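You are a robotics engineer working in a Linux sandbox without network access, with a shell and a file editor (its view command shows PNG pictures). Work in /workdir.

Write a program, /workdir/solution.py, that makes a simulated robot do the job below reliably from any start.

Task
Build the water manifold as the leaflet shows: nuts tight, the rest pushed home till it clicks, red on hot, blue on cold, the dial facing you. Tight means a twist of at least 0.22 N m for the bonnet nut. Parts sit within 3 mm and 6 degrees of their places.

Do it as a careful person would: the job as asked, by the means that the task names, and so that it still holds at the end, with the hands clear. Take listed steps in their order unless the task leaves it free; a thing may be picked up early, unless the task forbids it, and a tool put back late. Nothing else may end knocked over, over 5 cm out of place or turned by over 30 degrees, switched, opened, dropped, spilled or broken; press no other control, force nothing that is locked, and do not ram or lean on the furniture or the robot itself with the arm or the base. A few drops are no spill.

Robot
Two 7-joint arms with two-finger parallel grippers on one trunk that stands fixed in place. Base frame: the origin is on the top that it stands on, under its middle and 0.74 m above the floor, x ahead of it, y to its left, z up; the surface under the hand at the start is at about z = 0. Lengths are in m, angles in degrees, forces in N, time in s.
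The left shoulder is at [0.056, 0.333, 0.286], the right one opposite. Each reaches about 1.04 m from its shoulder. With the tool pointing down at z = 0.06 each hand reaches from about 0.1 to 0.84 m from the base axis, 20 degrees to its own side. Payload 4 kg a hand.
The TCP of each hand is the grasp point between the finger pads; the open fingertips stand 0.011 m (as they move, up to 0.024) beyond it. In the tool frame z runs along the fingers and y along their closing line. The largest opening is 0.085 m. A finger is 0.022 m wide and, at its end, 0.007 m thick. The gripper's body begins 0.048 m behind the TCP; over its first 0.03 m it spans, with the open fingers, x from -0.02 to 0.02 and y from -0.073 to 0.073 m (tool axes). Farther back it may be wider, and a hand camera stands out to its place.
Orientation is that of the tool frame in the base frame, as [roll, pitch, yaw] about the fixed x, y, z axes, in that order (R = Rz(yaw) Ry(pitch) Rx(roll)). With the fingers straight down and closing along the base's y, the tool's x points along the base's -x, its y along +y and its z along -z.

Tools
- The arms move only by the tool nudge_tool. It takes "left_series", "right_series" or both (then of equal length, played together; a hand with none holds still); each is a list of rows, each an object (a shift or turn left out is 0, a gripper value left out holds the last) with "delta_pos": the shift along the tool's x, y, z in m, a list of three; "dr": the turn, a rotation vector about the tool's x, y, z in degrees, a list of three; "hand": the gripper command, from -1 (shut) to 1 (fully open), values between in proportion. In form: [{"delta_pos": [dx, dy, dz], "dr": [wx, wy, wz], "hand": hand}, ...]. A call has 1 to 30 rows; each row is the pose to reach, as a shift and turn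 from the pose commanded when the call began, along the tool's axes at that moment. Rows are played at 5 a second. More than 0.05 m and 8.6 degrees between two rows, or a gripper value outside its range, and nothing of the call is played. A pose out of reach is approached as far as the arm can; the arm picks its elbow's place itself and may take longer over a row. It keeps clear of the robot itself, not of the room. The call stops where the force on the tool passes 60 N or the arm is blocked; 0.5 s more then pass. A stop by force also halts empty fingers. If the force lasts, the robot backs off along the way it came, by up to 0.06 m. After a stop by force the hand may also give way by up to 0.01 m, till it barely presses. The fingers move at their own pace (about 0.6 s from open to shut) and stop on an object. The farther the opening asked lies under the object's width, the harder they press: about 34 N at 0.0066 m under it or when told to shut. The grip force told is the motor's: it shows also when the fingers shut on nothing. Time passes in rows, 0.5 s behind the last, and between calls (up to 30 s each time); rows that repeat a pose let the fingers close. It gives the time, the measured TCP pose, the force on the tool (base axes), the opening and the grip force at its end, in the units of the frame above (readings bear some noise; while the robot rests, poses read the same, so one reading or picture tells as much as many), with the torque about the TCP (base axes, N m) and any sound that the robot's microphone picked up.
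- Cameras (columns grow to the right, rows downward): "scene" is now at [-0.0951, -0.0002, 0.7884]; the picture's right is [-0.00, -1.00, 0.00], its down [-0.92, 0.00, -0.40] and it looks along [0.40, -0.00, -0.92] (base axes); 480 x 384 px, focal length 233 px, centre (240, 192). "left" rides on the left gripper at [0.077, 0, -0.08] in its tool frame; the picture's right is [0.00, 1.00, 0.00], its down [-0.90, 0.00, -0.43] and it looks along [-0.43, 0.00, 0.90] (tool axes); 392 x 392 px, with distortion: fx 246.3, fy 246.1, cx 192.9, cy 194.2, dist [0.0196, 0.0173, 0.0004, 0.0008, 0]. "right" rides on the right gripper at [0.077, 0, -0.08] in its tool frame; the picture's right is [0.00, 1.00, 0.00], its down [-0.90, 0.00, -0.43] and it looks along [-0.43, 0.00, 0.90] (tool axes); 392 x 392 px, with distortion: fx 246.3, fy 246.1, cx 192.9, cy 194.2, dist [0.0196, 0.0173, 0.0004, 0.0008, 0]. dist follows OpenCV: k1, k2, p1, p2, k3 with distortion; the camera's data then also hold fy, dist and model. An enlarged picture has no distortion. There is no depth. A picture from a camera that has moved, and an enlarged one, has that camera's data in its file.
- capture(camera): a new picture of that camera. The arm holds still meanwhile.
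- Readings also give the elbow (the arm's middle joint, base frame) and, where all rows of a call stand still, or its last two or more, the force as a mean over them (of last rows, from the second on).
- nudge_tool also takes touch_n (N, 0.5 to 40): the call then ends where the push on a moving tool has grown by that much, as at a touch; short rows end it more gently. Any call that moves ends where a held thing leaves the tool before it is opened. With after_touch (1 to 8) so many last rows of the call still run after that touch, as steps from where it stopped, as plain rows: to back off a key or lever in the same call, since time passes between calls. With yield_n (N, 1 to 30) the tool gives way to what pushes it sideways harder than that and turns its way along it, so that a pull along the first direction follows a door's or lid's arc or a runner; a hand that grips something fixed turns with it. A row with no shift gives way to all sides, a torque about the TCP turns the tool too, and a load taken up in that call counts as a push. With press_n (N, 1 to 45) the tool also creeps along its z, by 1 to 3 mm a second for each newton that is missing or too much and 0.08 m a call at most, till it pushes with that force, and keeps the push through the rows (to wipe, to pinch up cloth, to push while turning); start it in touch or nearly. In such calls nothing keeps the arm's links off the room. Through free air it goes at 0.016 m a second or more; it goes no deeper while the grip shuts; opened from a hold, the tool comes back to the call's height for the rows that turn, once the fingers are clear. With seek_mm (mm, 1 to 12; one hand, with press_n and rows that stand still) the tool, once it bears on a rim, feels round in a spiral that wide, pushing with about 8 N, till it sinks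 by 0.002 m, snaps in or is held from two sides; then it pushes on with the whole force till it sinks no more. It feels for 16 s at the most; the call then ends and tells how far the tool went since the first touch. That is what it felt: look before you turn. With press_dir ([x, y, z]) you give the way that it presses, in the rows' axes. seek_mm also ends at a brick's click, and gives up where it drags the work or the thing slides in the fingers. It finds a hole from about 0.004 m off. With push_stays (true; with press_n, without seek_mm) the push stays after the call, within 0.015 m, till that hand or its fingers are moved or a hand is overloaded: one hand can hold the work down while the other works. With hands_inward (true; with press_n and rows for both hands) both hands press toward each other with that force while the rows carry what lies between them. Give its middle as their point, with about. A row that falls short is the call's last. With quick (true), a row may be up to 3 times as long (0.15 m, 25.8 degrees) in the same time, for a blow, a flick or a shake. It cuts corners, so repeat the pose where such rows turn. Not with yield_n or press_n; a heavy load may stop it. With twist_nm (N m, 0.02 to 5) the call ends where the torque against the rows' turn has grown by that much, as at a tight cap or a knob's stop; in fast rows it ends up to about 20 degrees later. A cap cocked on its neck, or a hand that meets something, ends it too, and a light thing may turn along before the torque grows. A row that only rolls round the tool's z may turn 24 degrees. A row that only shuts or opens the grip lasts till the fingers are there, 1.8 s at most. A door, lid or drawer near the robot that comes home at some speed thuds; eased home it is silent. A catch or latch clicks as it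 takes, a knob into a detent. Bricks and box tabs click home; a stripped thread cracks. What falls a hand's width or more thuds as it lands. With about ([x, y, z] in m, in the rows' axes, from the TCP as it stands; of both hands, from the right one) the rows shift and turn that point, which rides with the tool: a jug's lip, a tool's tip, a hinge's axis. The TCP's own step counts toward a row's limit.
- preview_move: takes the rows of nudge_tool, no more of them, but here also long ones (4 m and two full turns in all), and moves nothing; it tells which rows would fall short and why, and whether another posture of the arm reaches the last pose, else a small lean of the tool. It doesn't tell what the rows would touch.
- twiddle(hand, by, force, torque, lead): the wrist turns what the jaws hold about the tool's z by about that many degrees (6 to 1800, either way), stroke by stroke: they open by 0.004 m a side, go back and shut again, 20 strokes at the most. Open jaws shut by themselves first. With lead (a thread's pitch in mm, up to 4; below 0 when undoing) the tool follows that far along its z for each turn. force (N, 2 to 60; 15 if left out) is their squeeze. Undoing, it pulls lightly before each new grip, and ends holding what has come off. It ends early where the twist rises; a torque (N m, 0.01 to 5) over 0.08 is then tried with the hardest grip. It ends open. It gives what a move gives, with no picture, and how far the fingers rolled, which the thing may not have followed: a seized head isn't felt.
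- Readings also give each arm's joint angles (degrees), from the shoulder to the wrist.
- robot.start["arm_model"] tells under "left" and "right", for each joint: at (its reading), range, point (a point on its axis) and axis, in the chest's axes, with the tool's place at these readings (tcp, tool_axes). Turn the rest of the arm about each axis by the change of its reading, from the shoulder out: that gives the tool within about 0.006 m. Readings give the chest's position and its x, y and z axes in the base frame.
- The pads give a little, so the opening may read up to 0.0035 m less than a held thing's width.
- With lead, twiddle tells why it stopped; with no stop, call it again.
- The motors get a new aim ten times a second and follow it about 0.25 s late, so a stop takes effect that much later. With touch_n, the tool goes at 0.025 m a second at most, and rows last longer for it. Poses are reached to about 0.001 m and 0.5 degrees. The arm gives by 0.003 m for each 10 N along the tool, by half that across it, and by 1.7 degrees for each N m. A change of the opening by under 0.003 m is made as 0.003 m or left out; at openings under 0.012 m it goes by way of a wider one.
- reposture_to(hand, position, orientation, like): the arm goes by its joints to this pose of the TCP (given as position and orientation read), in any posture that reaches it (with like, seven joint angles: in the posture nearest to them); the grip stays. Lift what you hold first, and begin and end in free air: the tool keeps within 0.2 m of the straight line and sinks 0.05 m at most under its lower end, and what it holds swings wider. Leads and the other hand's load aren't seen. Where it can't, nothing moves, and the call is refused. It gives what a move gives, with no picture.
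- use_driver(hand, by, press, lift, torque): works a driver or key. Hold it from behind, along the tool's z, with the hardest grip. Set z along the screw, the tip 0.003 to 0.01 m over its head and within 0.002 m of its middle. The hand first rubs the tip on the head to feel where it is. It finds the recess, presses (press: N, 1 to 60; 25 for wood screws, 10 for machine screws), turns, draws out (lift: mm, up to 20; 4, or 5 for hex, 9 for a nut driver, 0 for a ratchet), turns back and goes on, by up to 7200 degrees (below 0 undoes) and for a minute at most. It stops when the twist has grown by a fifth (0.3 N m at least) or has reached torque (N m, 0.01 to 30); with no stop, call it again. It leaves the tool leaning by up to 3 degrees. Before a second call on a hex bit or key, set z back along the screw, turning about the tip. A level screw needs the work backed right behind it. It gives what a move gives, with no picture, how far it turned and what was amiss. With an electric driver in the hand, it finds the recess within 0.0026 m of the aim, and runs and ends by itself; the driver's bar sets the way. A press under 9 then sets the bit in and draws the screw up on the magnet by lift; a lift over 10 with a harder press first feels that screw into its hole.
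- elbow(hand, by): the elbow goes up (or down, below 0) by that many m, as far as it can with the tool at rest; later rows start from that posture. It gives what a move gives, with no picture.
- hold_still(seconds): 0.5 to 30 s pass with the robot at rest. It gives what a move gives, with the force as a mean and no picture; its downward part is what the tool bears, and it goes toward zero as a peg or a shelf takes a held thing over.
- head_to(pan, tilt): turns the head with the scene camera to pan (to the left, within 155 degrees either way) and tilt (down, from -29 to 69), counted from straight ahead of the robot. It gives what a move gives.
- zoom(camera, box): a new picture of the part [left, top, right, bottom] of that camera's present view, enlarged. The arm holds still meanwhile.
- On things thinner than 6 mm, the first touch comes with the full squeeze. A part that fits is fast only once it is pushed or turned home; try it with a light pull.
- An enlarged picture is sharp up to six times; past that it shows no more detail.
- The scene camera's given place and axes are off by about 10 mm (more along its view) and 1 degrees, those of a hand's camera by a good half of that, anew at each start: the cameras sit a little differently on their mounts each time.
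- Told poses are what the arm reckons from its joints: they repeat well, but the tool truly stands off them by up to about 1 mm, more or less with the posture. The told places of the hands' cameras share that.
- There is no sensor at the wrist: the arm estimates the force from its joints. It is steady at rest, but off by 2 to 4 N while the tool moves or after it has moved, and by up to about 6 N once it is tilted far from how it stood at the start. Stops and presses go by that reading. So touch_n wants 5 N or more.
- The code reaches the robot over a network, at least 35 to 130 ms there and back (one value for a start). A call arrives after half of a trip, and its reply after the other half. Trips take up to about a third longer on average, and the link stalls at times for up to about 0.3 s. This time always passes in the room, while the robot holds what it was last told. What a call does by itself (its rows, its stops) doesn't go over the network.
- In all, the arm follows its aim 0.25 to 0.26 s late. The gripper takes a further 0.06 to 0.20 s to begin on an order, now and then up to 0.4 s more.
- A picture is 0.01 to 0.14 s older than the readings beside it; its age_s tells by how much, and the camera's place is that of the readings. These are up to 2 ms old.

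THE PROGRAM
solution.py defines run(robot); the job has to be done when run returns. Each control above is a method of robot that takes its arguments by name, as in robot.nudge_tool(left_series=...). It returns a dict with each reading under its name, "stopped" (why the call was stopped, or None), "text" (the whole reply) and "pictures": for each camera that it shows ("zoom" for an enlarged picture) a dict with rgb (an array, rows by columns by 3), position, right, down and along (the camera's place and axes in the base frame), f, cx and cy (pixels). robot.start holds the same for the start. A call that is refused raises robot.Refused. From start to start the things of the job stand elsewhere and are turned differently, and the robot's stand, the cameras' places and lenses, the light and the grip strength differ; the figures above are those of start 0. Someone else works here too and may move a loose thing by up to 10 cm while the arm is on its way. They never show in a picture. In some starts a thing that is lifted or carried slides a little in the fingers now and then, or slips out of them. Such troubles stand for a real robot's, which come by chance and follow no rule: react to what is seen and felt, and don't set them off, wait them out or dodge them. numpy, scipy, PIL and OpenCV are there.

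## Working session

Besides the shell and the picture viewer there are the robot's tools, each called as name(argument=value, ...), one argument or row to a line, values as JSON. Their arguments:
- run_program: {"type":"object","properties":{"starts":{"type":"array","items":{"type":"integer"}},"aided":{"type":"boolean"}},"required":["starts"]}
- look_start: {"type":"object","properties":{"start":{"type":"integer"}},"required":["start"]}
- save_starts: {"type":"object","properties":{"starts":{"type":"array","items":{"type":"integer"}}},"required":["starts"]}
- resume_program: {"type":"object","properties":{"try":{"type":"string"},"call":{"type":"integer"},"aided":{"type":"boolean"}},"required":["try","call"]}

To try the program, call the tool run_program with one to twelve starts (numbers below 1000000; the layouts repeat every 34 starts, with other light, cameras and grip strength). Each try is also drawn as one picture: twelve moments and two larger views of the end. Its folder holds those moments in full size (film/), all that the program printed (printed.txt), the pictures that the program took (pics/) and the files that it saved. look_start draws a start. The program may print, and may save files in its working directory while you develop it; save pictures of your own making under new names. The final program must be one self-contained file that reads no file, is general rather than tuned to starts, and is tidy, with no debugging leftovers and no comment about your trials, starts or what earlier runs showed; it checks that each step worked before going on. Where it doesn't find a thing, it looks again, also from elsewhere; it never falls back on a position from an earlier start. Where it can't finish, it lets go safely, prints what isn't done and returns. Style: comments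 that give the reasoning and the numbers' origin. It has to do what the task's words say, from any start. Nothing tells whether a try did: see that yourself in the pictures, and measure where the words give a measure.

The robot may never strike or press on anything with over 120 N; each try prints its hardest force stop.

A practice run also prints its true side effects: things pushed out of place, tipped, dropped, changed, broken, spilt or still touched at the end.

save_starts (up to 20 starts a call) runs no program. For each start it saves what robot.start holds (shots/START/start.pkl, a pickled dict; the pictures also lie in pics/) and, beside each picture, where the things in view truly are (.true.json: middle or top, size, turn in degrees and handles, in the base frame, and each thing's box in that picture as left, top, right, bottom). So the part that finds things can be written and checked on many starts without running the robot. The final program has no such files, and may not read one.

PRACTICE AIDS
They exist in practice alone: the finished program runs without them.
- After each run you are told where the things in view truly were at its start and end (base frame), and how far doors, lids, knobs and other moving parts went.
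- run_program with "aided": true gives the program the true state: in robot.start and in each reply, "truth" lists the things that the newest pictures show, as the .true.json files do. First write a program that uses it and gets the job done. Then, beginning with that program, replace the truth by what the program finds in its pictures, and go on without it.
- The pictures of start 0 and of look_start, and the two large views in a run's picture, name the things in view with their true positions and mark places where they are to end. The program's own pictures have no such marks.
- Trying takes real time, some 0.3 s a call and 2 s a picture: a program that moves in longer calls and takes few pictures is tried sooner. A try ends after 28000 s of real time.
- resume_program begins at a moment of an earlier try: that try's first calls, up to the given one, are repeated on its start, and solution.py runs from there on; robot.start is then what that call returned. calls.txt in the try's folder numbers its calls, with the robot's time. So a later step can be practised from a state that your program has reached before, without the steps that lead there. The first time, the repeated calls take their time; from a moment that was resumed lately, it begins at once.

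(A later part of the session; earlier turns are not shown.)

```bash
cd /workdir && cat src/6_sight.py
```

```text
# ------------------------------------------------------------------------------------------------
# Sight: calibrating the cameras on the manifold, and keeping track of the loose parts.
# ------------------------------------------------------------------------------------------------

def reconcile(fits, bench):
    """The bench's pose and the correction of a hand camera's mount that make several views agree.
    Each fit is (view, the bench's pose as its camera sees it, the point looked at)."""
    # The bench is level and at z = 0 but for the arm's own error, and a mount is off by about 6 mm
    # and 0.6 degrees. Single views scatter by 0.4 mm and 0.12 degrees.
    doubts = np.array([0.03, 0.03, 0.0006, 0.1, 0.1, 3, 0.007, 0.007, 0.007, 0.6, 0.6, 0.6])

    def poses(amounts):
        return bench @ small_move((amounts * doubts)[:6]), small_move((amounts * doubts)[6:])

    def misfit(amounts):
        place, correction = poses(amounts)
        errors = [(inverse(view.told @ correction @ seen) @ place, point) for view, seen, point in fits]
        return np.concatenate([amounts] + [np.append((apply(error, point) - point) / (0.4 * MM),
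                                                     rotation_between(np.eye(4), error) / 0.12)
                                           for error, point in errors])

    return poses(least_squares(misfit, least_squares(misfit, np.zeros(12)).x, loss="soft_l1", f_scale=2).x)


class Sight:
    def __init__(self, room):
        self.room, self.refuted, self.doubtful = room, [], []
        self.looks, self.clues, self.followed = 0, [], []  # since a part was last lost
        # A grid over the bench, with how likely a missing part is to be at each point. Before any
        # look, that is the less the farther from the manifold.
        self.grid = np.array([(x, y, 12) for x in range(BENCH_X[0] + 30, BENCH_X[1], 25)
                              for y in range(BENCH_Y[0] + 25, BENCH_Y[1], 25)]) * MM
        self.odds = np.exp(-norm(self.grid / (0.3, 0.6, 1)) ** 2)

    def head_picture(self, point, width):
        head = self.room.head
        # The mast's top holds the camera, so it is no blocker.
        blockers = [s for s in self.room.robot_solids() if distance([s], self.head_pose[:3, 3], 0.2) > 0.15]
        return head.aim(self.head_pose, point, width, blockers)

    def hand_picture(self, arm, point, width):
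        return arm.picture(point, width, self.room.robot_solids(but=arm))

    def find_bench(self):
        """Finds the manifold with the head camera, turning the head if it doesn't show."""
        room, head = self.room, self.room.head
        guesses = np.array(list(itertools.product(np.arange(0.1, 0.7, 0.014), np.arange(-0.4, 0.4, 0.014),
                                                  np.arange(-90, 91, 5))))
        for head_angles in (None, (0, 60), (30, 60), (-30, 60)):
            if head_angles:
                room.link.call("head_to", pan=head_angles[0], tilt=head_angles[1])
                room.pan, room.tilt = head_angles
            head.bench = np.eye(4)
            whole = head.snapshot(np.zeros(2), 1, [])
            score, bench = match_bench_colours(whole, guesses, (0.014, 0.014, 4))
            if score > 0.55:  # the manifold scores 0.7 or more, anything else under 0.45
                for camera in (head, *room.arms):
                    camera.bench = bench
                self.head_told, self.head_angles = whole.told, (room.pan, room.tilt)
                return
        raise Setback("the manifold is not to be seen")

    @property
    def head_pose(self):
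        return inverse(self.room.head.bench) @ self.head_told

    def calibrate_head(self):
        """Fits the bench in the head camera's own terms, which takes up that camera's error."""
        for width in (1.0, 0.8, 1.2):
            view = self.head_picture(np.zeros(3), width)
            pose, quality, _ = fit_edges([view], BENCH_MODEL, np.eye(4), freedoms((X, Y, Z), (X, Y, Z), 0.008, 0.8))
            if quality > 0.5:
                self.room.head.bench = self.room.head.bench @ pose
                return
        raise Setback("the head camera could not be calibrated on the manifold")

    def find_leaflet(self):
        for width in (0.9, 1.3):
            contrast, pose = match_leaflet(self.head_picture(np.array([0.15, 0, 0.05]), width))
            if contrast > 0.15:  # it gives 0.3 to 0.45
                self.room.leaflet = moved(pose, LEAFLET)
                return
        raise Setback("the leaflet, which the hands must keep clear of, is not to be seen")

    def calibrate_hand(self, arm):
        """Views the manifold from several sides. Its pose and the error of the camera's mount are
        what makes the views agree: the mount's error turns with the hand, and the bench does not."""
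        room, side, fits = self.room, 1 if arm.name == "left" else -1, []
        arm.bench = levelled(room.head.bench)
        wishes = [(0.08, 0, 0), (-0.08, 0, -25), (0, 70, 0), (0.08, 170, 15), (0.1, -90, 0), (0, 45, -20), (0.05, -45, 15)]
        for y, yaw, tilt in wishes:
            if len(fits) == 5:
                break
            point = np.array([-0.02, y * side, 0.04])
            angles = np.array(list(itertools.product(range(-45, 46, 15), (-20, -10, 0, 10, 20))))
            tools, joints, cost = room.viewpoints(arm, point, 0.27, angles + (yaw * side, tilt))
            cost += abs(angles).sum(1) / 30
            if np.isinf(cost.min()):
                continue
            try:
                room.go(arm, tools[cost.argmin()], joints[cost.argmin()])
            except Setback as setback:
                print(f"A view of the manifold is left out: {setback}.")
                continue
            view = self.hand_picture(arm, point, 0.36)
            _, rough = match_bench_colours(view, np.zeros((1, 3)), (0.015, 0.015, 1.5))
            pose, quality, _ = max((fit_edges([view], BENCH_MODEL, guess, freedoms((X, Y, Z), (X, Y, Z), 0.007, 0.7),
                                              passes=(1, 0.5, 0.2)) for guess in (np.eye(4), rough)), key=lambda fit: fit[1])
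            if quality > 0.6:
                fits.append((view, inverse(view.camera) @ pose, point))
                if len(fits) == 1:
                    arm.bench = levelled(arm.bench @ pose)
        if len(fits) < 3:
            raise Setback(f"the {arm.name} camera could not be calibrated on the manifold")
        arm.bench, arm.correction = reconcile(fits, arm.bench)

    def calibrate(self):
        self.find_bench()
        self.find_leaflet()
        for arm in self.room.arms:
            self.room.park(arm)
        self.calibrate_head()
        self.find_leaflet()
        for arm in self.room.arms:
            self.calibrate_hand(arm)

    def missing(self):
        known = [part.kind for part in self.room.loose + self.room.fitted]
        return [kind for kind in KINDS.values() if known.count(kind) < kind.count]

    def suspect(self, point):
        """A part was lost at this point. Moved by someone or dropped, it is likely within 0.15 m."""
        self.odds = np.maximum(self.odds, 0.02 + np.exp(-(norm((self.grid - point)[:, :2]) / 0.15) ** 2))
        self.looks, self.followed = 0, []

    def recheck(self, view, part):
        """Refits a known part that a view shows, and forgets it if it isn't there."""
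        room, pixel = self.room, view.pixel_size(part.centre)
        if not in_plain_view(view, part.kind, part.pose, steep=0.25):
            return
        others = room.leaflet + room.part_solids(but=part)
        views = [view] + [part.view] * (part.rest == LEANING and part.view is not None)
        fit = settle(views, part, 3 * MM, others)
        if fit and fit.score < 0.65 and part.rest != LEANING and part.view and pixel < 0.8 * MM:
            propped = settle_propped([view, part.view], part, others)
            fit = propped if propped and propped.score > max(fit.score + 0.03, 0.6) else fit
        if fit is None:
            return
        if part.kind.family in ("nut", "wheel") and pixel < 0.8 * MM:  # only a close view tells their two faces well apart
            over = settle(views, fit.turned_over(), MM, others)
            fit = over if over and over.score > fit.score + 0.04 else fit
        if fit.score < STILL_THERE:
            room.loose.remove(part)
            self.refuted.append(Part(part.kind, part.pose, view=view))
            self.suspect(part.centre)
        elif pixel < 1.2 * part.pixel or norm(fit.centre - part.centre) > 4 * MM:
            part.pose, part.rest, part.score, part.view = fit.pose, fit.rest, fit.score, view

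    def borne_out(self, part):
        """Whether a doubtful part was seen at the same place before, from another side. If not, it is
        a clue: against the light, a pale part hardly shows on the bench."""
        if any(old.kind is part.kind and old.rest == part.rest and norm(old.centre - part.centre) < 0.004
               and angle_between(old.view.eye - part.centre, part.view.eye - part.centre) > 20 for old in self.doubtful):
            return part.kind in self.missing()
        self.doubtful.append(part)
        self.clues.append((part.kind, part.centre))
        return False

    def update(self, view, thorough=False):
        """Brings what is known of the loose parts up to date with a view."""
        room = self.room
        for part in list(room.loose):
            self.recheck(view, part)
        parts, clues = find_parts(view, room.loose + room.fitted, room.leaflet, self.missing(), thorough)
        self.clues += [(kind, place) for kind, place in clues if kind in self.missing()]
        for part in parts:
            if part.score <= FOUND and not self.borne_out(part):
                continue
            rivals = [old for old in room.loose if old.clashes(part)]
            refuted = any(old.kind is part.kind and norm(old.centre - part.centre) < 0.008
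                          and old.pixel < 0.8 * part.pixel and part.score < 0.75 for old in self.refuted)
            if not refuted and all(old.score < part.score for old in rivals):
                room.loose = [old for old in room.loose if old not in rivals] + [part]
        for kind in KINDS.values():  # of too many, the worst fit was a stain or another part's end
            same = sorted((part for part in room.loose if part.kind is kind), key=lambda part: part.score)
            if len(same) + sum(part.kind is kind for part in room.fitted) > kind.count and same[0].score < 0.68:
                room.loose.remove(same[0])

    def mark_seen(self, view, share_left):
        seen = view.frames(self.grid, 0.04 / view.pixel_size(view.at_height(view.size / 2, 0)))
        seen &= unit(view.eye - self.grid)[:, 2] > STEEP
        self.odds[seen & view.shows(self.grid, FIXTURES + self.room.leaflet + self.room.part_solids())] *= share_left

    def survey(self):
        """With the arms out of its way, the head camera looks the bench over in six pieces."""
        for arm in self.room.arms:
            self.room.park(arm)
        self.room.turn_head(*self.head_angles)
        points = [np.array([x, y, 0]) for x in (-0.21, 0.12) for y in (-0.37, 0, 0.37)]
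        for point in sorted(points, key=lambda point: -self.odds[norm(self.grid - point) < 0.2].sum()):
            if self.missing():
                view = self.head_picture(point, 0.52)
                self.mark_seen(view, 0.1)
                self.update(view)

    def likely_places(self):
        """How likely each point of the grid is to hold a missing part: by the first clue that is still
        open, or else by the odds. A place with a clue gets three looks at the most."""
        room = self.room
        solids = FIXTURES + room.leaflet + room.part_solids() + room.robot_solids()
        self.odds[distance(solids, self.grid) < 0.004] = 0
        self.clues = [(kind, place) for kind, place in self.clues
                      if kind in self.missing() and distance(room.part_solids(), place) > 0.008
                      and sum(norm(place - old) < 0.04 for old in self.followed) < 3]
        if not self.clues:
            return self.odds
        self.followed.append(self.clues[0][1])
        self.clues = [(kind, place) for kind, place in self.clues if norm(place - self.followed[-1]) > 0.04]
        return self.around(self.followed[-1])

    def around(self, point):
        return np.exp(-(norm((self.grid - point)[:, :2]) / 0.03) ** 2)

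    def look_closer(self, odds):
        """Takes a hand camera, from a side picked partly by chance, to where the odds are best."""
        room = self.room
        solids = FIXTURES + room.leaflet + room.part_solids()
        nearness = np.exp(-(norm(self.grid[:, None] - self.grid) / 0.07) ** 2)
        spot = (nearness @ odds).argmax()
        near, choices = nearness[spot] > 0.1, []
        weights = (odds * nearness[spot])[near] + 1e-9
        for arm in room.arms:
            tools, joints, cost = room.viewpoints(arm, self.grid[spot], 0.27, itertools.product(range(0, 360, 30), (-20, 0, 25)))
            for k in np.flatnonzero(np.isfinite(cost)):
                eye = (tools[k] @ arm.mount)[:3, 3]
                blockers = solids + room.robot_solids(but=arm) + moved(tools[k], finger_solids(WIDEST))
                blocked = hidden(blockers, eye, self.grid[near]) @ weights / weights.sum()
                choices.append((cost[k] + 10 * blocked + room.chance.random() * 2, arm, tools[k], joints[k]))
        self.odds[near] *= 0.6  # also if there is no way to look there
        if choices:
            _, arm, tool, joints = min(choices, key=lambda choice: choice[0])
            room.go_to_view(arm, tool, joints)
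            view = self.hand_picture(arm, self.grid[spot], 0.34)
            self.mark_seen(view, 0.15)
            self.update(view, thorough=True)

    def take_stock(self, wanted):
        """Looks for missing parts: briefly whenever one is lost, since it could be in the fingers'
        way, and at length if none of the wanted kinds is at hand."""
        while self.missing():
            stuck = wanted and not any(part.kind in wanted for part in self.room.loose)
            if self.looks >= (50 if stuck else 7):
                break
            self.looks += 1
            try:
                self.survey() if self.looks % 16 == 1 else self.look_closer(self.likely_places())
            except Setback as setback:
                print(f"A view of the bench is left out: {setback}.")

    def look_again(self, kinds):
        """Where there seems to be no way to take a part, it may not lie as it seemed to."""
        for part in [part for part in self.room.loose if part.kind in kinds]:
            self.look_closer(self.around(part.centre))

    def local_shift(self, view, blockers):
        """How far the manifold seems from its place in a close view: the arm's error in this posture."""
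        pose, quality, _ = fit_edges([view], BENCH_MODEL, np.eye(4), freedoms((X, Y), (), 0.001) + freedoms([Z], (), 0.0003),
                                     blockers, passes=(1,))
        return pose[:3, 3] if quality > 0.55 and norm(pose[:3, 3]) < 0.003 else np.zeros(3)
```

```bash
cd /workdir && cat src/7_planner.py
```

```text
# ------------------------------------------------------------------------------------------------
# Planning: a grasp, an arm and its postures such that a part can be both taken and put in.
# ------------------------------------------------------------------------------------------------

# For each family: the least z on the part that the fingers may reach, and its grips as (z, width).
GRIPS = {"cartridge": (26, ((36, 14), (42, 14))), "nut": (-99, ((7.5, 38), (7.5, 15))), "wheel": (-99, ((8, 39.5), (9.5, 19))),
         "stub": (-99, [(z, 16) for z in (50, 36, 64, 18, 82)]), "arrester": (22, [(z, 26) for z in (54, 40, 68, 80)]),
         "gauge": (25, ((62, 49.6), (62, 22)))}
APPROACH = 0.07   # the hand stops this far short of a grasp to look, and draws back as far to let go
LIFT = 0.012      # a part goes straight up this far, which clears a cradle's pegs, and then draws back
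STANDOFF = 0.012  # a held part stops this far short of its entry, to be looked at
RELEASE = 0.009   # the jaws open by this much to let go
DRAG = 0.03       # a lying part rolls half as far as the fingertip on it goes, and must stay under its 22 mm
OPEN_BENCH = np.array([-0.16, 0, 0])  # between the cradles, where both arms can come from most sides
GOOD = 5          # a plan that costs less is not worth bettering; an upright hand with room all round costs 0

Grasp = collections.namedtuple("Grasp", "tool width cost")
Placing = collections.namedtuple("Placing", "cost goal joints")
Plan = collections.namedtuple("Plan", "cost arm part hold width joints placing")  # hold: the part in the tool frame
Drag = collections.namedtuple("Drag", "cost arm part tool joints way")


def tilt_of(tools):
    """How far tools lean from pointing straight down."""
    return np.degrees(np.arccos(np.clip(-tools[..., 2, 2], -1, 1)))


def closing_lines(part, width):
    """The directions in which the jaws can close on a part: across one of its cylinders, or on the
    two faces of a disc. Only those within 30 degrees of level are of use on the bench, and within
    55 degrees of the gauge's stem a finger would land on that."""
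    axis = part.pose[:3, 2 if part.kind.round else 0]
    if part.kind.family in ("nut", "wheel", "gauge") and width < 30 * MM:
        lines = np.array([axis, -axis])
    else:
        level = unit(np.cross(axis, Z + X * 1e-3))
        lines = Rotation.from_rotvec(np.outer(range(0, 360, 15), axis), degrees=True).apply(level)
    return lines[(abs(lines[:, 2]) < 0.55) & (part.kind.round | (abs(lines @ part.pose[:3, 2]) < 0.57))]


def grasps(part):
    """All tool poses in which the pads get a sound hold, as deep as the bench and the part allow."""
    floor, grips = GRIPS[part.kind.family]
    level = part.level if part.level > 0.012 else 0  # the fingers fit between a cradle's rails
    for z, width in np.array(grips) * MM:
        point = apply(part.pose, Z * z)
        for closing in closing_lines(part, width):
            down = unit(closing * closing[2] - Z)
            for tilt in range(-60, 61, 15):
                axes = np.column_stack([np.cross(closing, down), closing, down]) @ spin(1, tilt)
                # A leaning pad reaches lowest with a corner, which is brought near the part's middle.
                aside, depth = -5 * MM * axes[2, 0], 12 * MM
                for normal, height in ((Z, point[2] - level - 2.5 * MM), (part.pose[:3, 2], z - floor * MM)):
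                    nx, ny, nz = normal @ axes
                    spare = height - 11 * MM * abs(nx) - aside * nx - (width / 2 + 10 * MM) * abs(ny)
                    depth = min(depth, spare / max(-nz, 1e-3))
                bite = depth + 6 * MM * abs(axes[2, 0])
                if bite > 2.5 * MM:
                    tool = frame(axes, point) @ shift((-aside, 0, depth - fingertip(width)))
                    sight = unit(axes @ (0.43, 0, -0.9))[2]  # how steeply the hand's camera looks down
                    yield Grasp(tool, width, (tilt_of(tool) / 45) ** 2 + max(0, 1 - bite / (7 * MM)) + 2 * abs(closing[2])
                                + ((z / MM - grips[0][0]) / 35) ** 2 + 2.5 * max(0, 0.75 - sight))


def crowding(room):
    """The cost of having little room: nothing from 6 mm on, and infinite under 0.5 mm."""
    return np.where(room < 0.5 * MM, np.inf, np.maximum(1 - room / (6 * MM), 0) * 2)


def way_in(tools):
    """The ends of the straight moves by which a hand takes a part: it comes from the first."""
    return tools @ shift(-Z * APPROACH), tools, shift(Z * LIFT) @ tools @ shift(-Z * APPROACH)


class Planner:
    def __init__(self, room):
        self.room = room

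    def opening(self, solids, part, tool, width):
        """The cost of the best opening with which to go down to a grasp and lift it, and that opening."""
        down = np.array([tool @ shift(-Z * APPROACH * share) for share in (0, 0.15, 0.35, 0.65, 1)])
        up = shift(Z * LIFT) @ down
        closed, best = self.room.hand_room(up, width, solids).min(), (np.inf, 0)
        # The part may have been touching its neighbours, but it must not be drawn through them.
        if closed > 0 and distance(solids, apply(up[1:] @ inverse(tool) @ part.pose, part.kind.hull), 0.01).min() > -1.5 * MM:
            for margin, cost in ((8, 0), (5, 0.3), (2.5, 1)):  # mm a side; a close look is good to about 1
                gap = width + 2 * margin * MM
                if cost < best[0]:
                    best = min(best, (cost + crowding(min(closed, self.room.hand_room(down, gap, solids).min())), gap))
        return best

    def placing(self, arm, part, hold, width, goals, rise, out, useful=lambda goal: True):
        """The best of several poses in which to leave a held part, coming to it from `rise` m along
        `out`. The joints are those at the start of that way."""
        room, tools = self.room, goals @ inverse(hold)
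        order = np.argsort(tilt_of(tools), kind="stable")[:min(400, (tilt_of(tools) < 100).sum())]
        if not len(order):
            return None
        goals, tools = goals[order], tools[order]
        stages = [shift(out * rise) @ tools, tools, tools @ shift(-Z * APPROACH)]
        joints, cost = room.best_postures(arm, *stages)
        cost += (tilt_of(tools) / 45) ** 2
        order = np.argsort(cost)[:min(60, np.isfinite(cost).sum())]
        if not len(order):
            return None
        passed = np.array([*stages, shift(out * rise / 2) @ tools, tools @ shift(-Z * APPROACH / 3)])[:, order]
        spare = room.hand_room(passed.reshape(-1, 4, 4), width + RELEASE, room.obstacles(arm, but=part))
        cost[order] += crowding(spare.reshape(len(passed), -1).min(0))
        for k in order[np.argsort(cost[order])]:
            if np.isfinite(cost[k]) and useful(goals[k]):
                return Placing(cost[k], goals[k], joints[k])
        return None

    def search(self, part, place, enough=0.0, but=None):
        """The cheapest plan to take a part and to leave it as `place(arm, hold, width)` finds best.
        The search ends early at a cost of `enough`. `but` is a part to be thought away."""
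        room, options, best, placings = self.room, list(grasps(part)), None, {}
        tools = np.array([grasp.tool for grasp in options]).reshape(-1, 4, 4)
        ranked = []
        for arm in room.arms if options else ():
            joints, cost = room.best_postures(arm, *way_in(tools))
            cost += [grasp.cost for grasp in options]
            ranked += [(cost[k], arm, options[k], joints[k]) for k in np.flatnonzero(np.isfinite(cost))]
        solids = {arm: room.obstacles(arm, but=but or part) for arm in room.arms}
        for cost, arm, grasp, joints in sorted(ranked, key=lambda option: option[0]):
            if best and best.cost < max(cost + 0.2, enough):
                break
            hold = inverse(grasp.tool) @ part.pose
            # Grasps that differ only by a turn about a round part's axis can be placed alike.
            key = arm, *np.rint(hold[:3, 2 if part.kind.round else 0:] * 40).flat, *np.rint(hold[:3, 3] / 0.002)
            if key in placings and (not placings[key] or best and cost + placings[key].cost > best.cost):
                continue
            cost += self.opening(solids[arm], part, grasp.tool, grasp.width)[0]
            if cost < (best.cost if best else np.inf):
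                if key not in placings:
                    placings[key] = place(arm, hold, grasp.width)
                if placing := placings[key]:
                    cost += placing.cost + (abs((placing.joints - joints) * JOINT_LEVERS).max() / 110) ** 4  # a long carry
                    if not best or cost < best.cost:
                        best = Plan(cost, arm, part, hold, grasp.width, joints, placing)
        return best

    def into_slot(self, arm, part, hold, width, slot):
        return self.placing(arm, part, hold, width, slot.poses, slot.entry + STANDOFF, slot.out)

    def direct(self, part, slot, enough=0.0, but=None):
        """A plan that takes a part straight to its slot."""
        return self.search(part, lambda arm, hold, width: self.into_slot(arm, but or part, hold, width, slot), enough, but)

    def free_spots(self, part, near):
        """A few places on the bench, well apart, with room for a part and the fingers round it."""
        spots = np.array([(x, y, 0.012) for x in np.arange(-0.26, 0.25, 0.02) for y in np.arange(-0.5, 0.51, 0.02)])
        solids = [solid for arm in self.room.arms for solid in self.room.obstacles(arm, but=part)]
        spots = spots[distance(solids, spots, 0.1) > part.kind.radius + 0.02]
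        rating = norm(spots - near) - 2 * distance(solids, spots, 0.1) + 0.2 * ~on_bench(spots, 0.18)
        spots = spots[np.argsort(rating)]
        chosen = []
        while len(spots) and len(chosen) < 5:
            chosen.append(spots[0] * (1, 1, 0))
            spots = spots[norm(spots - spots[0]) > 0.1]
        return chosen

    def onto_bench(self, arm, part, hold, width, spots, useful=lambda goal: True):
        """The best way to put a held part down, in any rest that is neither tall nor upside down."""
        kind, goals = part.kind, []
        for rest, resting in kind.rests.items():
            if rest != "inverted" and resting[2, 3] + kind.centre @ resting[2, :3] < 0.03:
                rolls = range(0, 360 if kind.round and has_heading(kind, resting) else 1, 5)
                poses = np.array([resting @ turn(Z, roll) for roll in rolls])
                jaws = abs((poses @ inverse(hold))[:, 2, 1])  # they are to be level
                goals += [shift(spot) @ turn(Z, yaw) @ pose for pose in poses[jaws < min(jaws.min() + 0.02, 0.5)]
                          for spot in spots for yaw in range(0, 360, 30)]
        goals = np.array(goals).reshape(-1, 4, 4)
        # Where the fingertips reach past the part, it has to drop the last few millimetres.
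        drop = np.maximum(2.5 * MM - apply(goals @ inverse(hold), fingertip_corners(width))[..., 2].min(1), 0)
        goals[:, 2, 3] += drop
        return self.placing(arm, part, hold, width, goals[drop < 0.012], APPROACH, Z, useful)

    def anyhow(self, arm, part, hold, width, spots):
        """A way to put a part down however it sits in the fingers: in a rest if it can be, and else
        with the fingers pointing down."""
        lowest = max(fingertip(width) + 3 * MM, apply(hold, part.kind.hull)[:, 2].max())
        goals = [shift(spot + Z * lowest) @ turn(Z, yaw) @ DOWN @ hold for spot in spots for yaw in range(0, 360, 30)]
        return (self.onto_bench(arm, part, hold, width, spots)
                or self.placing(arm, part, hold, width, np.array(goals).reshape(-1, 4, 4), APPROACH, Z))

    def aside(self, part, spots):
        """A plan that takes a part to one of some free spots."""
        return self.search(part, lambda arm, hold, width: self.anyhow(arm, part, hold, width, spots), GOOD)

    def by_way_of_bench(self, part, slot):
        """A plan that puts a part down where, and so that, it can then go straight to its slot."""
        spots, verdicts = self.free_spots(part, (part.centre + slot.pose[:3, 3]) / 2), {}

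        def useful(goal):
            there = resting_part(part.kind, goal)
            heading = goal[:2, 2] + goal[:2, 0] * (not part.kind.round)
            key = there.rest, *np.rint(there.centre / 0.01), *np.rint(heading * 10)
            if key not in verdicts and len(verdicts) < 30:
                verdicts[key] = self.direct(there, slot, enough=GOOD, but=part)
            return verdicts.get(key) and verdicts[key].cost < GOOD

        return self.search(part, lambda arm, hold, width: self.onto_bench(arm, part, hold, width, spots, useful), GOOD)

    def out_of_the_way(self, part):
        """A plan that takes away a neighbour which crowds a part."""
        gaps = {other: distance(part.solids, apply(other.pose, other.kind.hull)).min()
                for other in self.room.loose if other is not part}
        for other in sorted((other for other in gaps if gaps[other] < 0.04), key=gaps.get):
            if plan := self.aside(other, [spot for spot in self.free_spots(other, other.centre) if norm(spot - part.centre) > 0.12]):
                return plan
        return None

    def into_the_open(self, part):
        """A plan to drag a part with the shut fingertips on its top, for when it lies too near to
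        something for the fingers to get round it."""
        room, points, plans = self.room, apply(part.pose, part.kind.hull), []
        top = points[points[:, 2] > points[:, 2].max() - MM].mean(0)
        for arm, heading in itertools.product(room.arms, range(0, 360, 30)):
            solids, way = room.obstacles(arm, but=part), apply(turn(Z, heading), X * DRAG)
            shifts = np.linspace(0, 1, 4)[:, None] * way
            gaps = distance(solids, points + shifts[:, None], 0.03)
            openness = 2 * gaps.mean(1) + distance(solids, top + shifts + Z * 0.06, 0.12)
            if gaps.min() < min(gaps[0].min(), 0) - MM or openness[-1] <= openness[0] or not on_bench(top + way, 0.06):
                continue
            # The hand may lean to the side, and less readily along the way, where a part rolls out from under it.
            leans = np.array(list(itertools.product(range(-45, 46, 15), (-40, -20, 0, 20, 40), range(0, 360, 90))))
            tools = np.array([shift(top - way / 4) @ turn(Z, heading) @ turn(X, aside) @ turn(Y, along) @ turn(Z, yaw) @ DOWN
                              for aside, along, yaw in leans])
            tips = np.column_stack([np.sign(-tools[:, 2, :2].round(3)) * (0.011, 0.007), np.full(len(tools), fingertip(0))])
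            tools[:, :3, 3] -= (tools[:, :3, :3] @ tips[..., None])[..., 0]
            stages = [shift(offset) @ tools for offset in (Z * APPROACH, 0 * Z, way, way + Z * APPROACH)]
            joints, cost = room.best_postures(arm, *stages)
            cost += ((leans[:, :2] / (45, 20)) ** 2).sum(1) + (leans[:, 2] % 180 > 0) - 150 * (openness[-1] - openness[0])
            if len(usable := np.flatnonzero(np.isfinite(cost))):
                cost[usable] += crowding(np.min([room.hand_room(stage[usable], 0, solids) for stage in stages], 0) - 2 * MM)
                plans.append(Drag(cost.min(), arm, part, tools[cost.argmin()], joints[cost.argmin()], way))
        best = min(plans, key=lambda plan: plan.cost, default=None)
        return best._replace(cost=GOOD) if best and np.isfinite(best.cost) else None

    def straight_move(self, pairs):
        """The first good plan that takes a part straight to its slot, or else the best one."""
        best = None
        for part, slot in pairs:
            plan = self.direct(part, slot)
            if plan and (not best or plan.cost < best[0].cost):
                best = plan, slot
            if plan and plan.cost < GOOD:
                break
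        return best

    def preparing_move(self, pairs):
        def clear(part, _):
            spots = [spot for spot in self.free_spots(part, OPEN_BENCH) if norm(spot - part.centre) > 0.08]
            return self.aside(part, spots[:3]) or self.out_of_the_way(part) or self.into_the_open(part)

        for prepare in (self.by_way_of_bench, clear):
            for part, slot in dict(reversed(pairs)).items():
                if plan := prepare(part, slot):
                    return plan, None
        return None

    def next_move(self, slots):
        """A plan for one of the empty slots of a step, and that slot (None if the plan only prepares).
        If the bar on the head's mast is what is in the way, the head is turned. None if nothing helps."""
        room, pairs = self.room, []
        for kind in dict.fromkeys(slot.kind for slot in slots):
            parts = sorted((part for part in room.loose if part.kind is kind), key=lambda part: -part.centre[1])
            # Parts and slots are paired in their order along the bench, so that none has far to go.
            pairs += [(abs(i - j), part, slot) for i, part in enumerate(parts)
                      for j, slot in enumerate(slot for slot in slots if slot.kind is kind)]
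        pairs = [pair[1:] for pair in sorted(pairs, key=lambda pair: pair[0])]
        if not pairs:
            raise Setback(f"no {slots[0].kind.name} is to be found")
        near_mast = distance(room.mast(), np.array([part.centre for part, _ in pairs]), 0.2).min() < 0.2
        present, moves = room.pan, []
        for (find, detour), pan in itertools.product(((self.straight_move, 0), (self.preparing_move, 3)),
                                                     [present] + [-75, 75] * bool(near_mast)):
            room.pan = pan
            if move := find(pairs):
                moves.append((move[0].cost + detour + (pan != present), pan, move))
            room.pan = present
            if any(cost < GOOD + detour + 1.5 for cost, _, _ in moves):
                break
        if not moves:
            return None
        _, pan, move = min(moves, key=lambda option: option[0])
        room.turn_head(pan, room.tilt)
        return move

    def early_move(self, steps):
        """A plan that takes a part out from beside the manifold, if the parts that go on before it
        would leave the hand no room there."""
        room, now, ahead = self.room, self.room.fitted, []
        for slots in steps:
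            for part in (part for part in room.loose if part.kind in [slot.kind for slot in slots]):
                room.fitted = ahead
                shut_in = not self.search(part, lambda *_: Placing(0, None, PARKED), enough=np.inf)
                room.fitted = now
                if shut_in and (move := self.preparing_move([(part, next(slot for slot in slots if slot.kind is part.kind))])):
                    return move[0]
            ahead = ahead + [Part(slot.kind, slot.pose) for slot in slots]
        return None

    def from_above(self, tools, gap, but):
        """The best arm and the best of several upright tool poses for work on a fitted part."""
        room, choices = self.room, []
        for arm in room.arms:
            joints, cost = room.best_postures(arm, shift(Z * APPROACH) @ tools, tools)
            cost += crowding(room.hand_room(tools, gap, room.obstacles(arm, but)))
            cost += abs(joints - arm.joints).max(1) / 100
            choices.append((cost.min(), arm, tools[cost.argmin()], joints[cost.argmin()]))
        cost, *choice = min(choices, key=lambda choice: choice[0])
        if np.isinf(cost):
            raise Setback(f"no hand gets at the {but.kind.name} from above")
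        return choice
```

```bash
cd /workdir && cat src/8_fitter.py
```

```text
# ------------------------------------------------------------------------------------------------
# The job.
# ------------------------------------------------------------------------------------------------

TOUCH = 8            # N; the force reading wanders by up to 4 N while the arm moves
PRESS = 38           # N; push fits take up to 30 N
NUT_TORQUE = 0.33    # N m: half as much again as is asked; the fingers slip only at about 0.5
NUT_PITCH = 1.5      # mm
NUT_RUN = 1080       # degrees from where a nut first sits to where it is tight
# Where a part is offered to its seat, if it bears on the rim: the middle, then rings round it.
OFFSETS = [(0, 0)] + [(radius * math.cos(a), radius * math.sin(a))
                      for radius, first in ((2 * MM, 0), (3.5 * MM, 45)) for a in np.radians(np.add((0, 180, 90, 270), first))]

# The sway of a fingertip that presses. A stub that has stopped short droops by 4 mm and jams; the
# first of these places is up for it.
SWAY = np.array([(2, 0), (4, 0), (5, 0), (5, 2), (3, 3), (3, 0), (3, -3), (5, -2), (7, 0), (3, 0), (0, 3), (0, 0), (0, -3), (0, 0)]) * MM

Held = collections.namedtuple("Held", "arm part hold width likeness sure")  # sure: the hold is known to about 1 mm


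class Fitter:
    def __init__(self, robot):
        self.room, self.steps = Room(robot), leaflet_steps()
        self.sight, self.planner = Sight(self.room), Planner(self.room)
        self.held = None

    # -- Taking and carrying ---------------------------------------------------------------------

    def still_there(self, arm, part):
        """Looks closely at a part, which refines its place. Returns whether the plan for it still holds."""
        rest, centre, axis = part.rest, part.centre, part.pose[:3, 2]
        self.sight.update(self.sight.hand_picture(arm, centre, 0.26))
        return (part in self.room.loose and part.rest == rest and norm(part.centre - centre) < 0.01
                and angle_between(axis, part.pose[:3, 2]) < 15)

    def drag(self, plan):
        """Draws a part along the bench. The arm gives, so aiming 3.5 mm too low presses with about 10 N."""
        arm, part, centre = plan.arm, plan.part, plan.part.centre
        self.room.go(arm, shift(Z * APPROACH) @ plan.tool, plan.joints)
        arm.set_gap(WIDEST / 2)  # out of the camera's way
        if self.still_there(arm, part):
            tool = shift(part.centre - centre) @ plan.tool
            arm.set_gap(0)
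            if arm.slide(shift(Z * 0.004) @ tool, stride=0.005, touch_n=TOUCH):
                down = [shift(-Z * depth * MM) @ tool for depth in (-2, 0, 2, 3.5)]
                along = [shift(plan.way * share) @ down[-1] for share in (*np.linspace(0, 1, 16), 1, 1)]
                arm.play([*down, *along, *[shift(plan.way + Z * 0.004) @ tool] * 3], touch_n=25)
            arm.slide(shift(Z * APPROACH) @ arm.pose, gap=WIDEST / 2)
            self.sight.update(self.sight.hand_picture(arm, centre + plan.way / 2, 0.26))

    def pick(self, plan):
        """Takes a part after a close look at it. Returns False if that look calls for a new plan."""
        room, arm, part = self.room, plan.arm, plan.part
        room.go(arm, part.pose @ inverse(plan.hold) @ shift(-Z * APPROACH), plan.joints)
        room.failures.append((arm, arm.pose))  # until the part is in hand
        if arm.gap < plan.width:
            arm.set_gap(plan.width + 5 * MM)  # out of the camera's way
        if not self.still_there(arm, part):
            return False
        above, tool, lifted = way_in(part.pose @ inverse(plan.hold))
        cost, gap = self.planner.opening(room.obstacles(arm, but=part), part, tool, plan.width)
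        if np.isinf(cost):
            return False
        arm.slide(above, gap=gap)
        if arm.slide(tool, stride=0.005, touch_n=TOUCH) and arm.misses(tool) < 0.004:
            arm.set_gap(0)
        if abs(arm.gap - plan.width) > 3.5 * MM:  # the pads give by up to that much
            arm.set_gap(gap)
            arm.slide(above)
            self.sight.update(self.sight.hand_picture(arm, part.centre, 0.3))
            raise Setback(f"the fingers did not get hold of a {part.kind.name}")
        room.failures.pop()
        room.loose.remove(part)
        room.link.clicked = False  # parts are made fast one at a time, so the next click is this one's
        self.held = self.hold_at_rest(plan)
        arm.play([shift(Z * LIFT) @ tool, *(between(shift(Z * LIFT) @ tool, lifted, share) for share in (0.2, 0.4, 0.7, 1, 1))])
        self.check_held()
        return True

    def picture_of_held(self, arm, kind, hold):
        return self.sight.hand_picture(arm, apply(arm.pose @ hold, kind.centre), 0.1 + 2 * kind.radius)

    def hold_at_rest(self, plan):
        """How a part sits in the fingers that have just closed. While it still rests on the bench
        its height is known, which makes one picture enough."""
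        arm, part = plan.arm, plan.part
        view = self.picture_of_held(arm, part.kind, plan.hold)
        fit = settle([view], part, 1.5 * MM, self.room.part_solids())
        pose = (fit if fit and fit.score > STILL_THERE else part).pose
        return Held(arm, part, inverse(arm.pose) @ pose, plan.width, Likeness(view, part.kind, pose), part.rest != LEANING)

    def check_held(self):
        """A move ends where a part slips out, so it has fallen from about where the hand is. Over
        a slot, it may have fallen right in: that is assumed until a look tells otherwise."""
        arm, part, hold, width, *_ = self.held
        if arm.gap > min(width - 4 * MM, 0.7 * width):
            return
        if arm.gap > 3 * MM:  # it has sunk by about a pad's length, and the fingers have caught a thinner end
            self.held = self.held._replace(hold=shift(-arm.pose[2, :3] * 0.015) @ hold, width=arm.gap, sure=False)
            return
        self.held, point = None, apply(arm.pose @ hold, part.kind.centre)
        self.sight.suspect(point)
        for slot in itertools.chain(*self.steps):
            aside = norm(np.cross(point - slot.pose[:3, 3], slot.out))
            if slot.kind is part.kind and not slot.part and slot.out[2] > 0.5 and aside < 0.02:
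                self.fill(slot)
        raise Setback(f"a {part.kind.name} slipped out of the fingers")

    def measure_hold(self):
        """Looks whether the part has slid down between the pads or turned about them. Returns the view."""
        self.check_held()
        arm, part, hold, _, likeness, sure = self.held
        view, pose, y = self.picture_of_held(arm, part.kind, hold), arm.pose @ hold, arm.pose[:3, 1]
        fall = unit(y * y[2] - Z)

        def fit(doubt):
            ways = freedoms([fall], [y], doubt, doubt / MM) + freedoms([np.cross(y, fall)], (), 0.15 * doubt)
            return fit_edges([view], likeness, pose, ways)

        as_before = fit(0.02 * MM)[1]
        slid, score, _ = max(fit(1.5 * MM), fit(5 * MM), key=lambda result: result[1])
        # A change of background alone lets a wrong pose gain up to 0.2. Of a stub only the two ends
        # show, which tells that it has slid but not well how.
        if score > as_before + 0.25:
            self.held = self.held._replace(hold=inverse(arm.pose) @ slid, sure=sure and score > 0.6 and part.kind.family != "stub")
        elif 0 < as_before < 0.35:
            self.held = self.held._replace(sure=False)
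        return view

    def carry(self, place, rise, out):
        """Brings the held part to `rise` m short of where `place(arm, part, hold, width)` puts it.
        Returns that pose of the part, and a view from there."""
        for _ in range(4):
            arm, part, hold, width, *_ = self.held
            placing = place(arm, part, hold, width)
            if not placing:
                raise Setback(f"the {part.kind.name} sits too badly in the fingers")
            self.room.go(arm, shift(out * rise) @ placing.goal @ inverse(hold), placing.joints, apply(hold, part.kind.hull))
            view = self.measure_hold()
            if not self.held.sure or norm(apply(self.held.hold, part.kind.hull) - apply(hold, part.kind.hull)).max() < 0.004:
                return placing.goal, view
            arm.slide(shift(out * 0.015) @ arm.pose)
        raise Setback(f"the {part.kind.name} keeps sliding in the fingers")

    def let_go(self):
        arm, width = self.held.arm, self.held.width
        arm.set_gap(width + RELEASE)
        self.held = None
        arm.slide(arm.pose @ shift(-Z * APPROACH), stride=0.012)

    def put_down(self, place):
        """Sets the held part down on the bench, by touch."""
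        arm, kind = self.held.arm, self.held.part.kind
        goal, _ = self.carry(place, APPROACH, Z)
        tool = goal @ inverse(self.held.hold)
        if arm.slide(shift(Z * 0.005) @ tool, stride=0.005, touch_n=TOUCH):
            arm.slide(shift(Z * -0.001) @ tool, stride=0.001, touch_n=TOUCH)
        self.check_held()
        self.let_go()
        self.room.loose.append(resting_part(kind, goal))
        self.sight.update(self.sight.hand_picture(arm, goal[:3, 3], 0.26))

    def empty_hand(self):
        """After a setback: whatever is still in the fingers goes back on the bench."""
        if self.held:
            self.check_held()
            arm = self.held.arm
            arm.slide(shift(Z * 0.02) @ arm.pose, stride=0.005, touch_n=20)  # it may have sunk into a socket
            spots = self.planner.free_spots(self.held.part, arm.pose[:3, 3])
            self.put_down(functools.partial(self.planner.anyhow, spots=spots))

    # -- Putting in and making fast --------------------------------------------------------------

    def offer(self, slot, offset):
        """Brings the held part to its slot and slides it in by touch. Returns whether it went in."""
        room, arm, kind = self.room, self.held.arm, slot.kind
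        goal, view = self.carry(functools.partial(self.planner.into_slot, slot=slot), slot.entry + STANDOFF, slot.out)
        if not self.held.sure:
            arm.slide(shift(slot.out * 0.015) @ arm.pose)
            raise Setback(f"the {kind.name} has shifted in the fingers, and is to be taken anew")
        seeming = self.sight.local_shift(view, room.part_solids() + moved(arm.pose @ self.held.hold, kind.solids))
        home = shift(seeming + slot.pose[:3, :2] @ offset) @ goal @ inverse(self.held.hold)
        # The last rows are of 1.5 mm, since the arm stops a row late: that adds no more than 6 N.
        if arm.slide(shift(slot.out * (slot.entry + 3 * MM)) @ home, stride=0.004, touch_n=TOUCH):
            arm.slide(shift(slot.out * (slot.loose - 1.5 * MM)) @ home, stride=0.0015, touch_n=TOUCH + 2)
        if (arm.pose[:3, 3] - home[:3, 3]) @ slot.out < slot.loose + 3.5 * MM:
            self.check_held()
            return True
        arm.slide(shift(slot.out * (slot.entry + STANDOFF)) @ home, stride=0.005)
        return False

    def push(self, arm, slot):
        """Pushes a gripped part on with 20 N, which is about what the pads hold, and eases off again."""
        give = 0.45 * MM if slot.out[2] > 0.5 else 0.75 * MM  # per newton, along and across the tool
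        goal = shift(-slot.out * (4 * MM + 20 * give)) @ arm.pose
        if arm.slide(goal, stride=0.001, touch_n=20):  # with no stop, the arm is still aiming at the goal
            arm.play([arm.pose @ inverse(goal) @ arm.pose] * 3)

    def put_in(self, slot):
        """Puts the held part into its slot. If it clicks home on the way, it is done."""
        if not any(self.offer(slot, offset) for offset in OFFSETS):
            raise Setback(f"{slot} did not find its seat")
        if slot.kind.family in ("wheel", "stub", "arrester") and not self.room.link.clicked:
            self.push(self.held.arm, slot)
        self.fill(slot)
        self.let_go()
        slot.done = self.room.link.clicked

    def fill(self, slot):
        slot.part, slot.tries, slot.turned = Part(slot.kind, slot.pose), 0, 0
        self.room.fitted.append(slot.part)

    def seen_in(self, arm, slot):
        """The pose of the part in a slot as a hand camera sees it, or None if it doesn't."""
        view = self.sight.hand_picture(arm, slot.part.centre, 0.2)
        ways = (freedoms([slot.out], (), 2.5 * MM if slot.loose else 0.3 * MM) + freedoms(slot.pose[:3, :2].T, (), 0.4 * MM)
                + freedoms((), [Z] * (not slot.kind.round), 0, 8))
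        pose, score, share_seen = judge([view], slot.kind, shift(slot.out * slot.loose) @ slot.pose, ways,
                                        self.room.part_solids(but=slot.part))
        # An empty slot scores under 0.5, and a cartridge that stands on the rim up to 0.6.
        return pose if score > (0.55 if slot.loose else 0.65) and share_seen > 0.3 else None

    def confirm(self, slot):
        """Looks at the part in a slot, if need be from other sides. One that isn't there is lost."""
        arm = min(self.room.arms, key=lambda arm: norm(arm.pose[:3, 3] - slot.part.centre))
        for yaw in (None, 0, 60, -60):
            if yaw is not None:
                angles = itertools.product(range(yaw - 20, yaw + 21, 20), (-15, 0))
                tools, joints, cost = self.room.viewpoints(arm, slot.part.centre, 0.24, angles)
                if np.isinf(cost.min()):
                    continue
                self.room.go_to_view(arm, tools[cost.argmin()], joints[cost.argmin()])
            if (pose := self.seen_in(arm, slot)) is not None:
                return pose
        self.room.fitted.remove(slot.part)
        self.sight.suspect(slot.part.centre)
        slot.part = None
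        raise Setback(f"{slot} has not stayed in its seat")

    def go_above(self, tools, gap, part):
        arm, tool, joints = self.planner.from_above(tools, gap, part)
        self.room.go(arm, shift(Z * APPROACH) @ tool, joints)
        arm.set_gap(gap)
        return arm, tool

    def press_home(self, slot):
        """Presses on a part's outer end with the shut fingers until it clicks."""
        link, end = self.room.link, apply(slot.pose, Z * (slot.kind.hull[:, 2].max() + slot.loose + 6 * MM))
        if link.clicked:
            return
        if slot.out[2] > 0.5:  # with the fingertips
            tools = [shift(end + Z * fingertip(0)) @ turn(Z, yaw) @ DOWN for yaw in range(0, 360, 15)]
        else:  # with the fingers' sides
            tools = [shift(end + slot.out * 0.011 + Z * (fingertip(0) - 0.01)) @ turn(Z, yaw) @ DOWN for yaw in (0, 180)]
        arm, tool = self.go_above(np.array(tools), 0, slot.part)
        arm.slide(tool, stride=0.005, touch_n=TOUCH)
        arm.slide(shift(-slot.out * 0.012) @ tool, stride=0.001, touch_n=TOUCH)
        for sway in (np.zeros((10, 2)), SWAY, SWAY[::-1]):
            if not link.clicked:
                arm.play([shift(slot.pose[:3, :2] @ place) @ arm.pose for place in sway], press_n=PRESS,
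                         press_dir=(-slot.out @ arm.pose[:3, :3]).tolist())
        arm.play([shift(slot.out * back) @ arm.pose for back in (0.015, 0.03, 0.04, 0.04, 0.04)])  # a press aims that deep
        arm.slide(shift(Z * APPROACH) @ arm.pose)
        if not link.clicked:
            raise Setback(f"{slot} did not click")

    def seat_gauge(self, slot):
        """Once the gauge has clicked it can't be turned. So while it stands loose, it is gripped anew by
        its two flat faces, which turns the dial square to the front, and only then pushed home."""
        gap = 0.045
        tools = [shift(apply(slot.pose, Z * 0.071)) @ turn(Z, yaw) @ DOWN for yaw in (90, 270)]
        arm, tool = self.go_above(np.array(tools), gap, slot.part)
        if arm.slide(tool, stride=0.005, touch_n=TOUCH):
            arm.set_gap(0)
            if abs(arm.gap - DIAL_THICKNESS) < 1.5 * MM:  # 4 degrees askew, it would hold the pads that far apart
                self.push(arm, slot)
            arm.set_gap(gap)
        arm.slide(shift(Z * APPROACH) @ arm.pose, stride=0.012)
        askew = norm(rotation_between(slot.pose, self.confirm(slot)))
        print(f"The dial is {askew:.1f} degrees from facing the front.")
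        if askew > 6:
            raise Setback("the dial does not face the front")
        self.press_home(slot)

    def twiddle(self, arm, degrees):
        """Turns the nut between the fingers. Returns how far they rolled, and whether it got tight."""
        text = self.room.link.call("twiddle", hand=arm.name, by=degrees, lead=math.copysign(NUT_PITCH, degrees),
                                   torque=NUT_TORQUE, force=20)["text"]
        return abs(float(re.search(r"fingers rolled: *(-?[\d.]+)", text)[1])), "rose to the torque" in text

    def tighten(self, slot):
        """Screws a nut down until the wrist feels the torque."""
        grip, gap = slot.pose[:3, 3] + Z * (slot.loose + 3 * MM + fingertip(0.037)), 0.052
        arm, tool = self.go_above(np.array([shift(grip) @ turn(Z, yaw) @ DOWN for yaw in range(0, 360, 15)]), gap, slot.part)
        tight = False
        if arm.slide(tool, stride=0.005, touch_n=TOUCH):
            for _ in range(4):
                rolled, tight = self.twiddle(arm, 720)
                slot.turned += rolled
                if tight:
                    break
            if tight and slot.turned < NUT_RUN - 360:  # it is cocked on its thread, and has to start afresh
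                self.twiddle(arm, -slot.turned - 30)
                arm.set_gap(gap)
                slot.turned, tight = 0, False
        arm.slide(shift(Z * APPROACH) @ arm.pose, stride=0.012)
        if not tight:
            raise Setback(f"{slot} did not come tight")

    # -- The order of work -----------------------------------------------------------------------

    def carry_out(self, plan, slot):
        """Takes a part to its slot, or without one to the place on the bench that was planned."""
        if isinstance(plan, Drag):
            self.drag(plan)
        elif self.pick(plan):
            if slot:
                self.put_in(slot)
            else:
                self.put_down(lambda *how: self.planner.placing(*how, plan.placing.goal[None], APPROACH, Z))

    def advance(self, slots):
        """Does the next thing for a step. Returns False once there is nothing left to do."""
        self.empty_hand()
        for slot in slots:
            if slot.part and not slot.done and slot.tries < 3:
                slot.tries += 1
                self.confirm(slot)
                if slot.loose:  # a cartridge just drops in
                    {"nut": self.tighten, "gauge": self.seat_gauge}.get(slot.kind.family, self.press_home)(slot)
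                slot.done = True
                return True
        empty = [slot for slot in slots if not slot.part]
        if empty:
            kinds = [slot.kind for slot in empty]
            self.sight.take_stock(kinds)
            move = self.planner.next_move(empty)
            if not move:
                self.sight.look_again(kinds)
                raise Setback(f"no way was found to fetch {empty[0]}")
            self.carry_out(*move)
        return bool(empty)

    def make_room(self):
        self.empty_hand()
        self.sight.take_stock([])
        plan = self.planner.early_move(self.steps)
        if plan:
            self.carry_out(plan, None)
        return bool(plan)

    def build(self):
        if not persist(self.sight.calibrate, 2):
            return
        persist(self.make_room, 4)
        self.assemble()

    def assemble(self):
        for slots in self.steps:
            if not persist(lambda: self.advance(slots), 7 * len(slots) + 8):
                break  # the leaflet's order is binding

    def withdraw(self):
        persist(self.empty_hand, 3)
        for arm in self.room.arms:
            persist(lambda: self.room.park(arm), 2)


def persist(action, times):
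    """Repeats an action until it has nothing left to do. Returns whether it got that far."""
    for _ in range(times):
        try:
            if not action():
                return True
        except Setback as setback:
            print(f"Setback: {setback}.")
    return False


def run(robot):
    fitter = Fitter(robot)
    try:
        fitter.build()
    except Exception as error:  # whatever it was, the hands must not be left holding or touching anything
        print(f"The work was broken off: {error!r}.")
    fitter.withdraw()
    undone = [str(slot) for slots in fitter.steps for slot in slots if not slot.done]
    print(f"Not done: {', '.join(undone)}." if undone else "The manifold is built.")
```

```bash
cd /workdir && ls runs | tail -12; grep -n -E "REFUSED|PRINT|!" runs/031_start20/log.txt | cut -c1-330 | head -40; grep -n -E "REFUSED|PRINT|!" runs/031_start22/log.txt | cut -c1-330 | head -20
```

```text
030_start107
030_start110
030_start112
030_start116
030_start117
031_start17
031_start18
031_start19
031_start20
031_start21
031_start22
031_start23
523: 235    910   621          REFUSED {'hand': 'right', 'position': [0.2918113406415923, -0.19772936873104577, 0.21611590461424146], 'like': [-10.155834170773659, 10.079400922950548, 0.0, 128.92478673155864, -38.05079540413133, 63.725878893345765, 52.4144378470198], 'orientation': [-142.95868275475237, -2.6990816187435325, 17.1
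524: 236    910   622          REFUSED {'hand': 'right', 'position': [0.34250181253863254, -0.16453291675716433, 0.19536911461178252], 'like': [-8.162650132530722, 22.529946151572712, 0.0, 123.51588776521945, -47.17667148307304, 63.91811024452639, 144.98972245936832], 'orientation': [179.68665069092876, -45.11458964153297, 103.8
525: 237    910   622          REFUSED {'hand': 'right', 'position': [0.29168795555641613, -0.1978653531973909, 0.29351586474418784], 'like': [-10.056293288741365, 1.8417012528102177, 3.552713678800501e-14, 120.01424885898606, -34.33880862521271, 77.64855614682929, 42.29414959293618], 'orientation': [-143.04339808103046, -2.9821
526: 237    910   622        !travel: there is no free route for the right arm
527: 237    910   622      !carry: there is no free route for the right arm
528: 237    910   622    !offer: there is no free route for the right arm
529: 237    910   622  !put_in: there is no free route for the right arm
530: 237    910   622  PRINT Setback: there is no free route for the right arm.
535: 239    912   624        REFUSED {'hand': 'right', 'position': [0.12945606329576373, -0.5032765296942829, 0.10394260697689976], 'like': [-46.72312983362307, 38.604824767655714, 0.0, 119.27589671324661, 13.964973335870562, 66.10739766479145, 5.515797932145631], 'orientation': [178.12191759839686, 44.79033062477472, -31.146529
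572: 256    953   652        !travel: the right arm was stopped: stopped (right hand): the held thing left the tool; the commanded pose is now the measured one
573: 256    953   652      !carry: the right arm was stopped: stopped (right hand): the held thing left the tool; the commanded pose is now the measured one
574: 256    953   652    !offer: the right arm was stopped: stopped (right hand): the held thing left the tool; the commanded pose is now the measured one
575: 256    953   652  !put_in: the right arm was stopped: stopped (right hand): the held thing left the tool; the commanded pose is now the measured one
576: 256    953   652  PRINT Setback: the right arm was stopped: stopped (right hand): the held thing left the tool; the commanded pose is now the measured one.
577: 256    953   652  PRINT Setback: a red valve wheel slipped out of the fingers.
1061: 463   1448   927    PRINT The dial is 0.1 degrees from facing the front.
1074: 471   1470   938  PRINT The manifold is built.
558: 259   1003   651  !pick: the fingers did not get hold of a blue valve wheel
559: 259   1003   651  PRINT Setback: the fingers did not get hold of a blue valve wheel.
636: 297   1088   706      REFUSED {'hand': 'right', 'position': [0.3577884399484795, -0.32999999999999985, 1.150729198109064], 'like': [0.0, -12.0, 0.0, 35.0, 0.0, 35.0, 90.0], 'orientation': [57.99999999999999, 0.0, 90.00000000000001]} from [49.8, 31.1, -4.2, 78.0, 2.6, 70.7, 50.9]
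1020: 464   1502   940        REFUSED {'hand': 'right', 'position': [0.37417392118488735, 0.14223039365943613, 0.2046139322359315], 'like': [56.408704133229975, 39.54085381948586, 0.0, 68.2811746940863, 0.08556532580521914, 72.16292415237959, 33.60301683145637], 'orientation': [179.92383585097136, 0.03256510235405414, 90.0378982
1021: 465   1502   940        REFUSED {'hand': 'right', 'position': [0.37186682159811446, 0.07051055424381396, 0.21354118097342778], 'like': [52.14190696368078, 31.21904316406735, 0.0, 81.74475183011909, 0.08701384226905517, 67.0151444257839, 37.862049813481015], 'orientation': [179.92383585097136, 0.03256510235405414, 90.037898
1036: 474   1523   949    PRINT The dial is 0.2 degrees from facing the front.
1049: 482   1544   956  PRINT The manifold is built.
```

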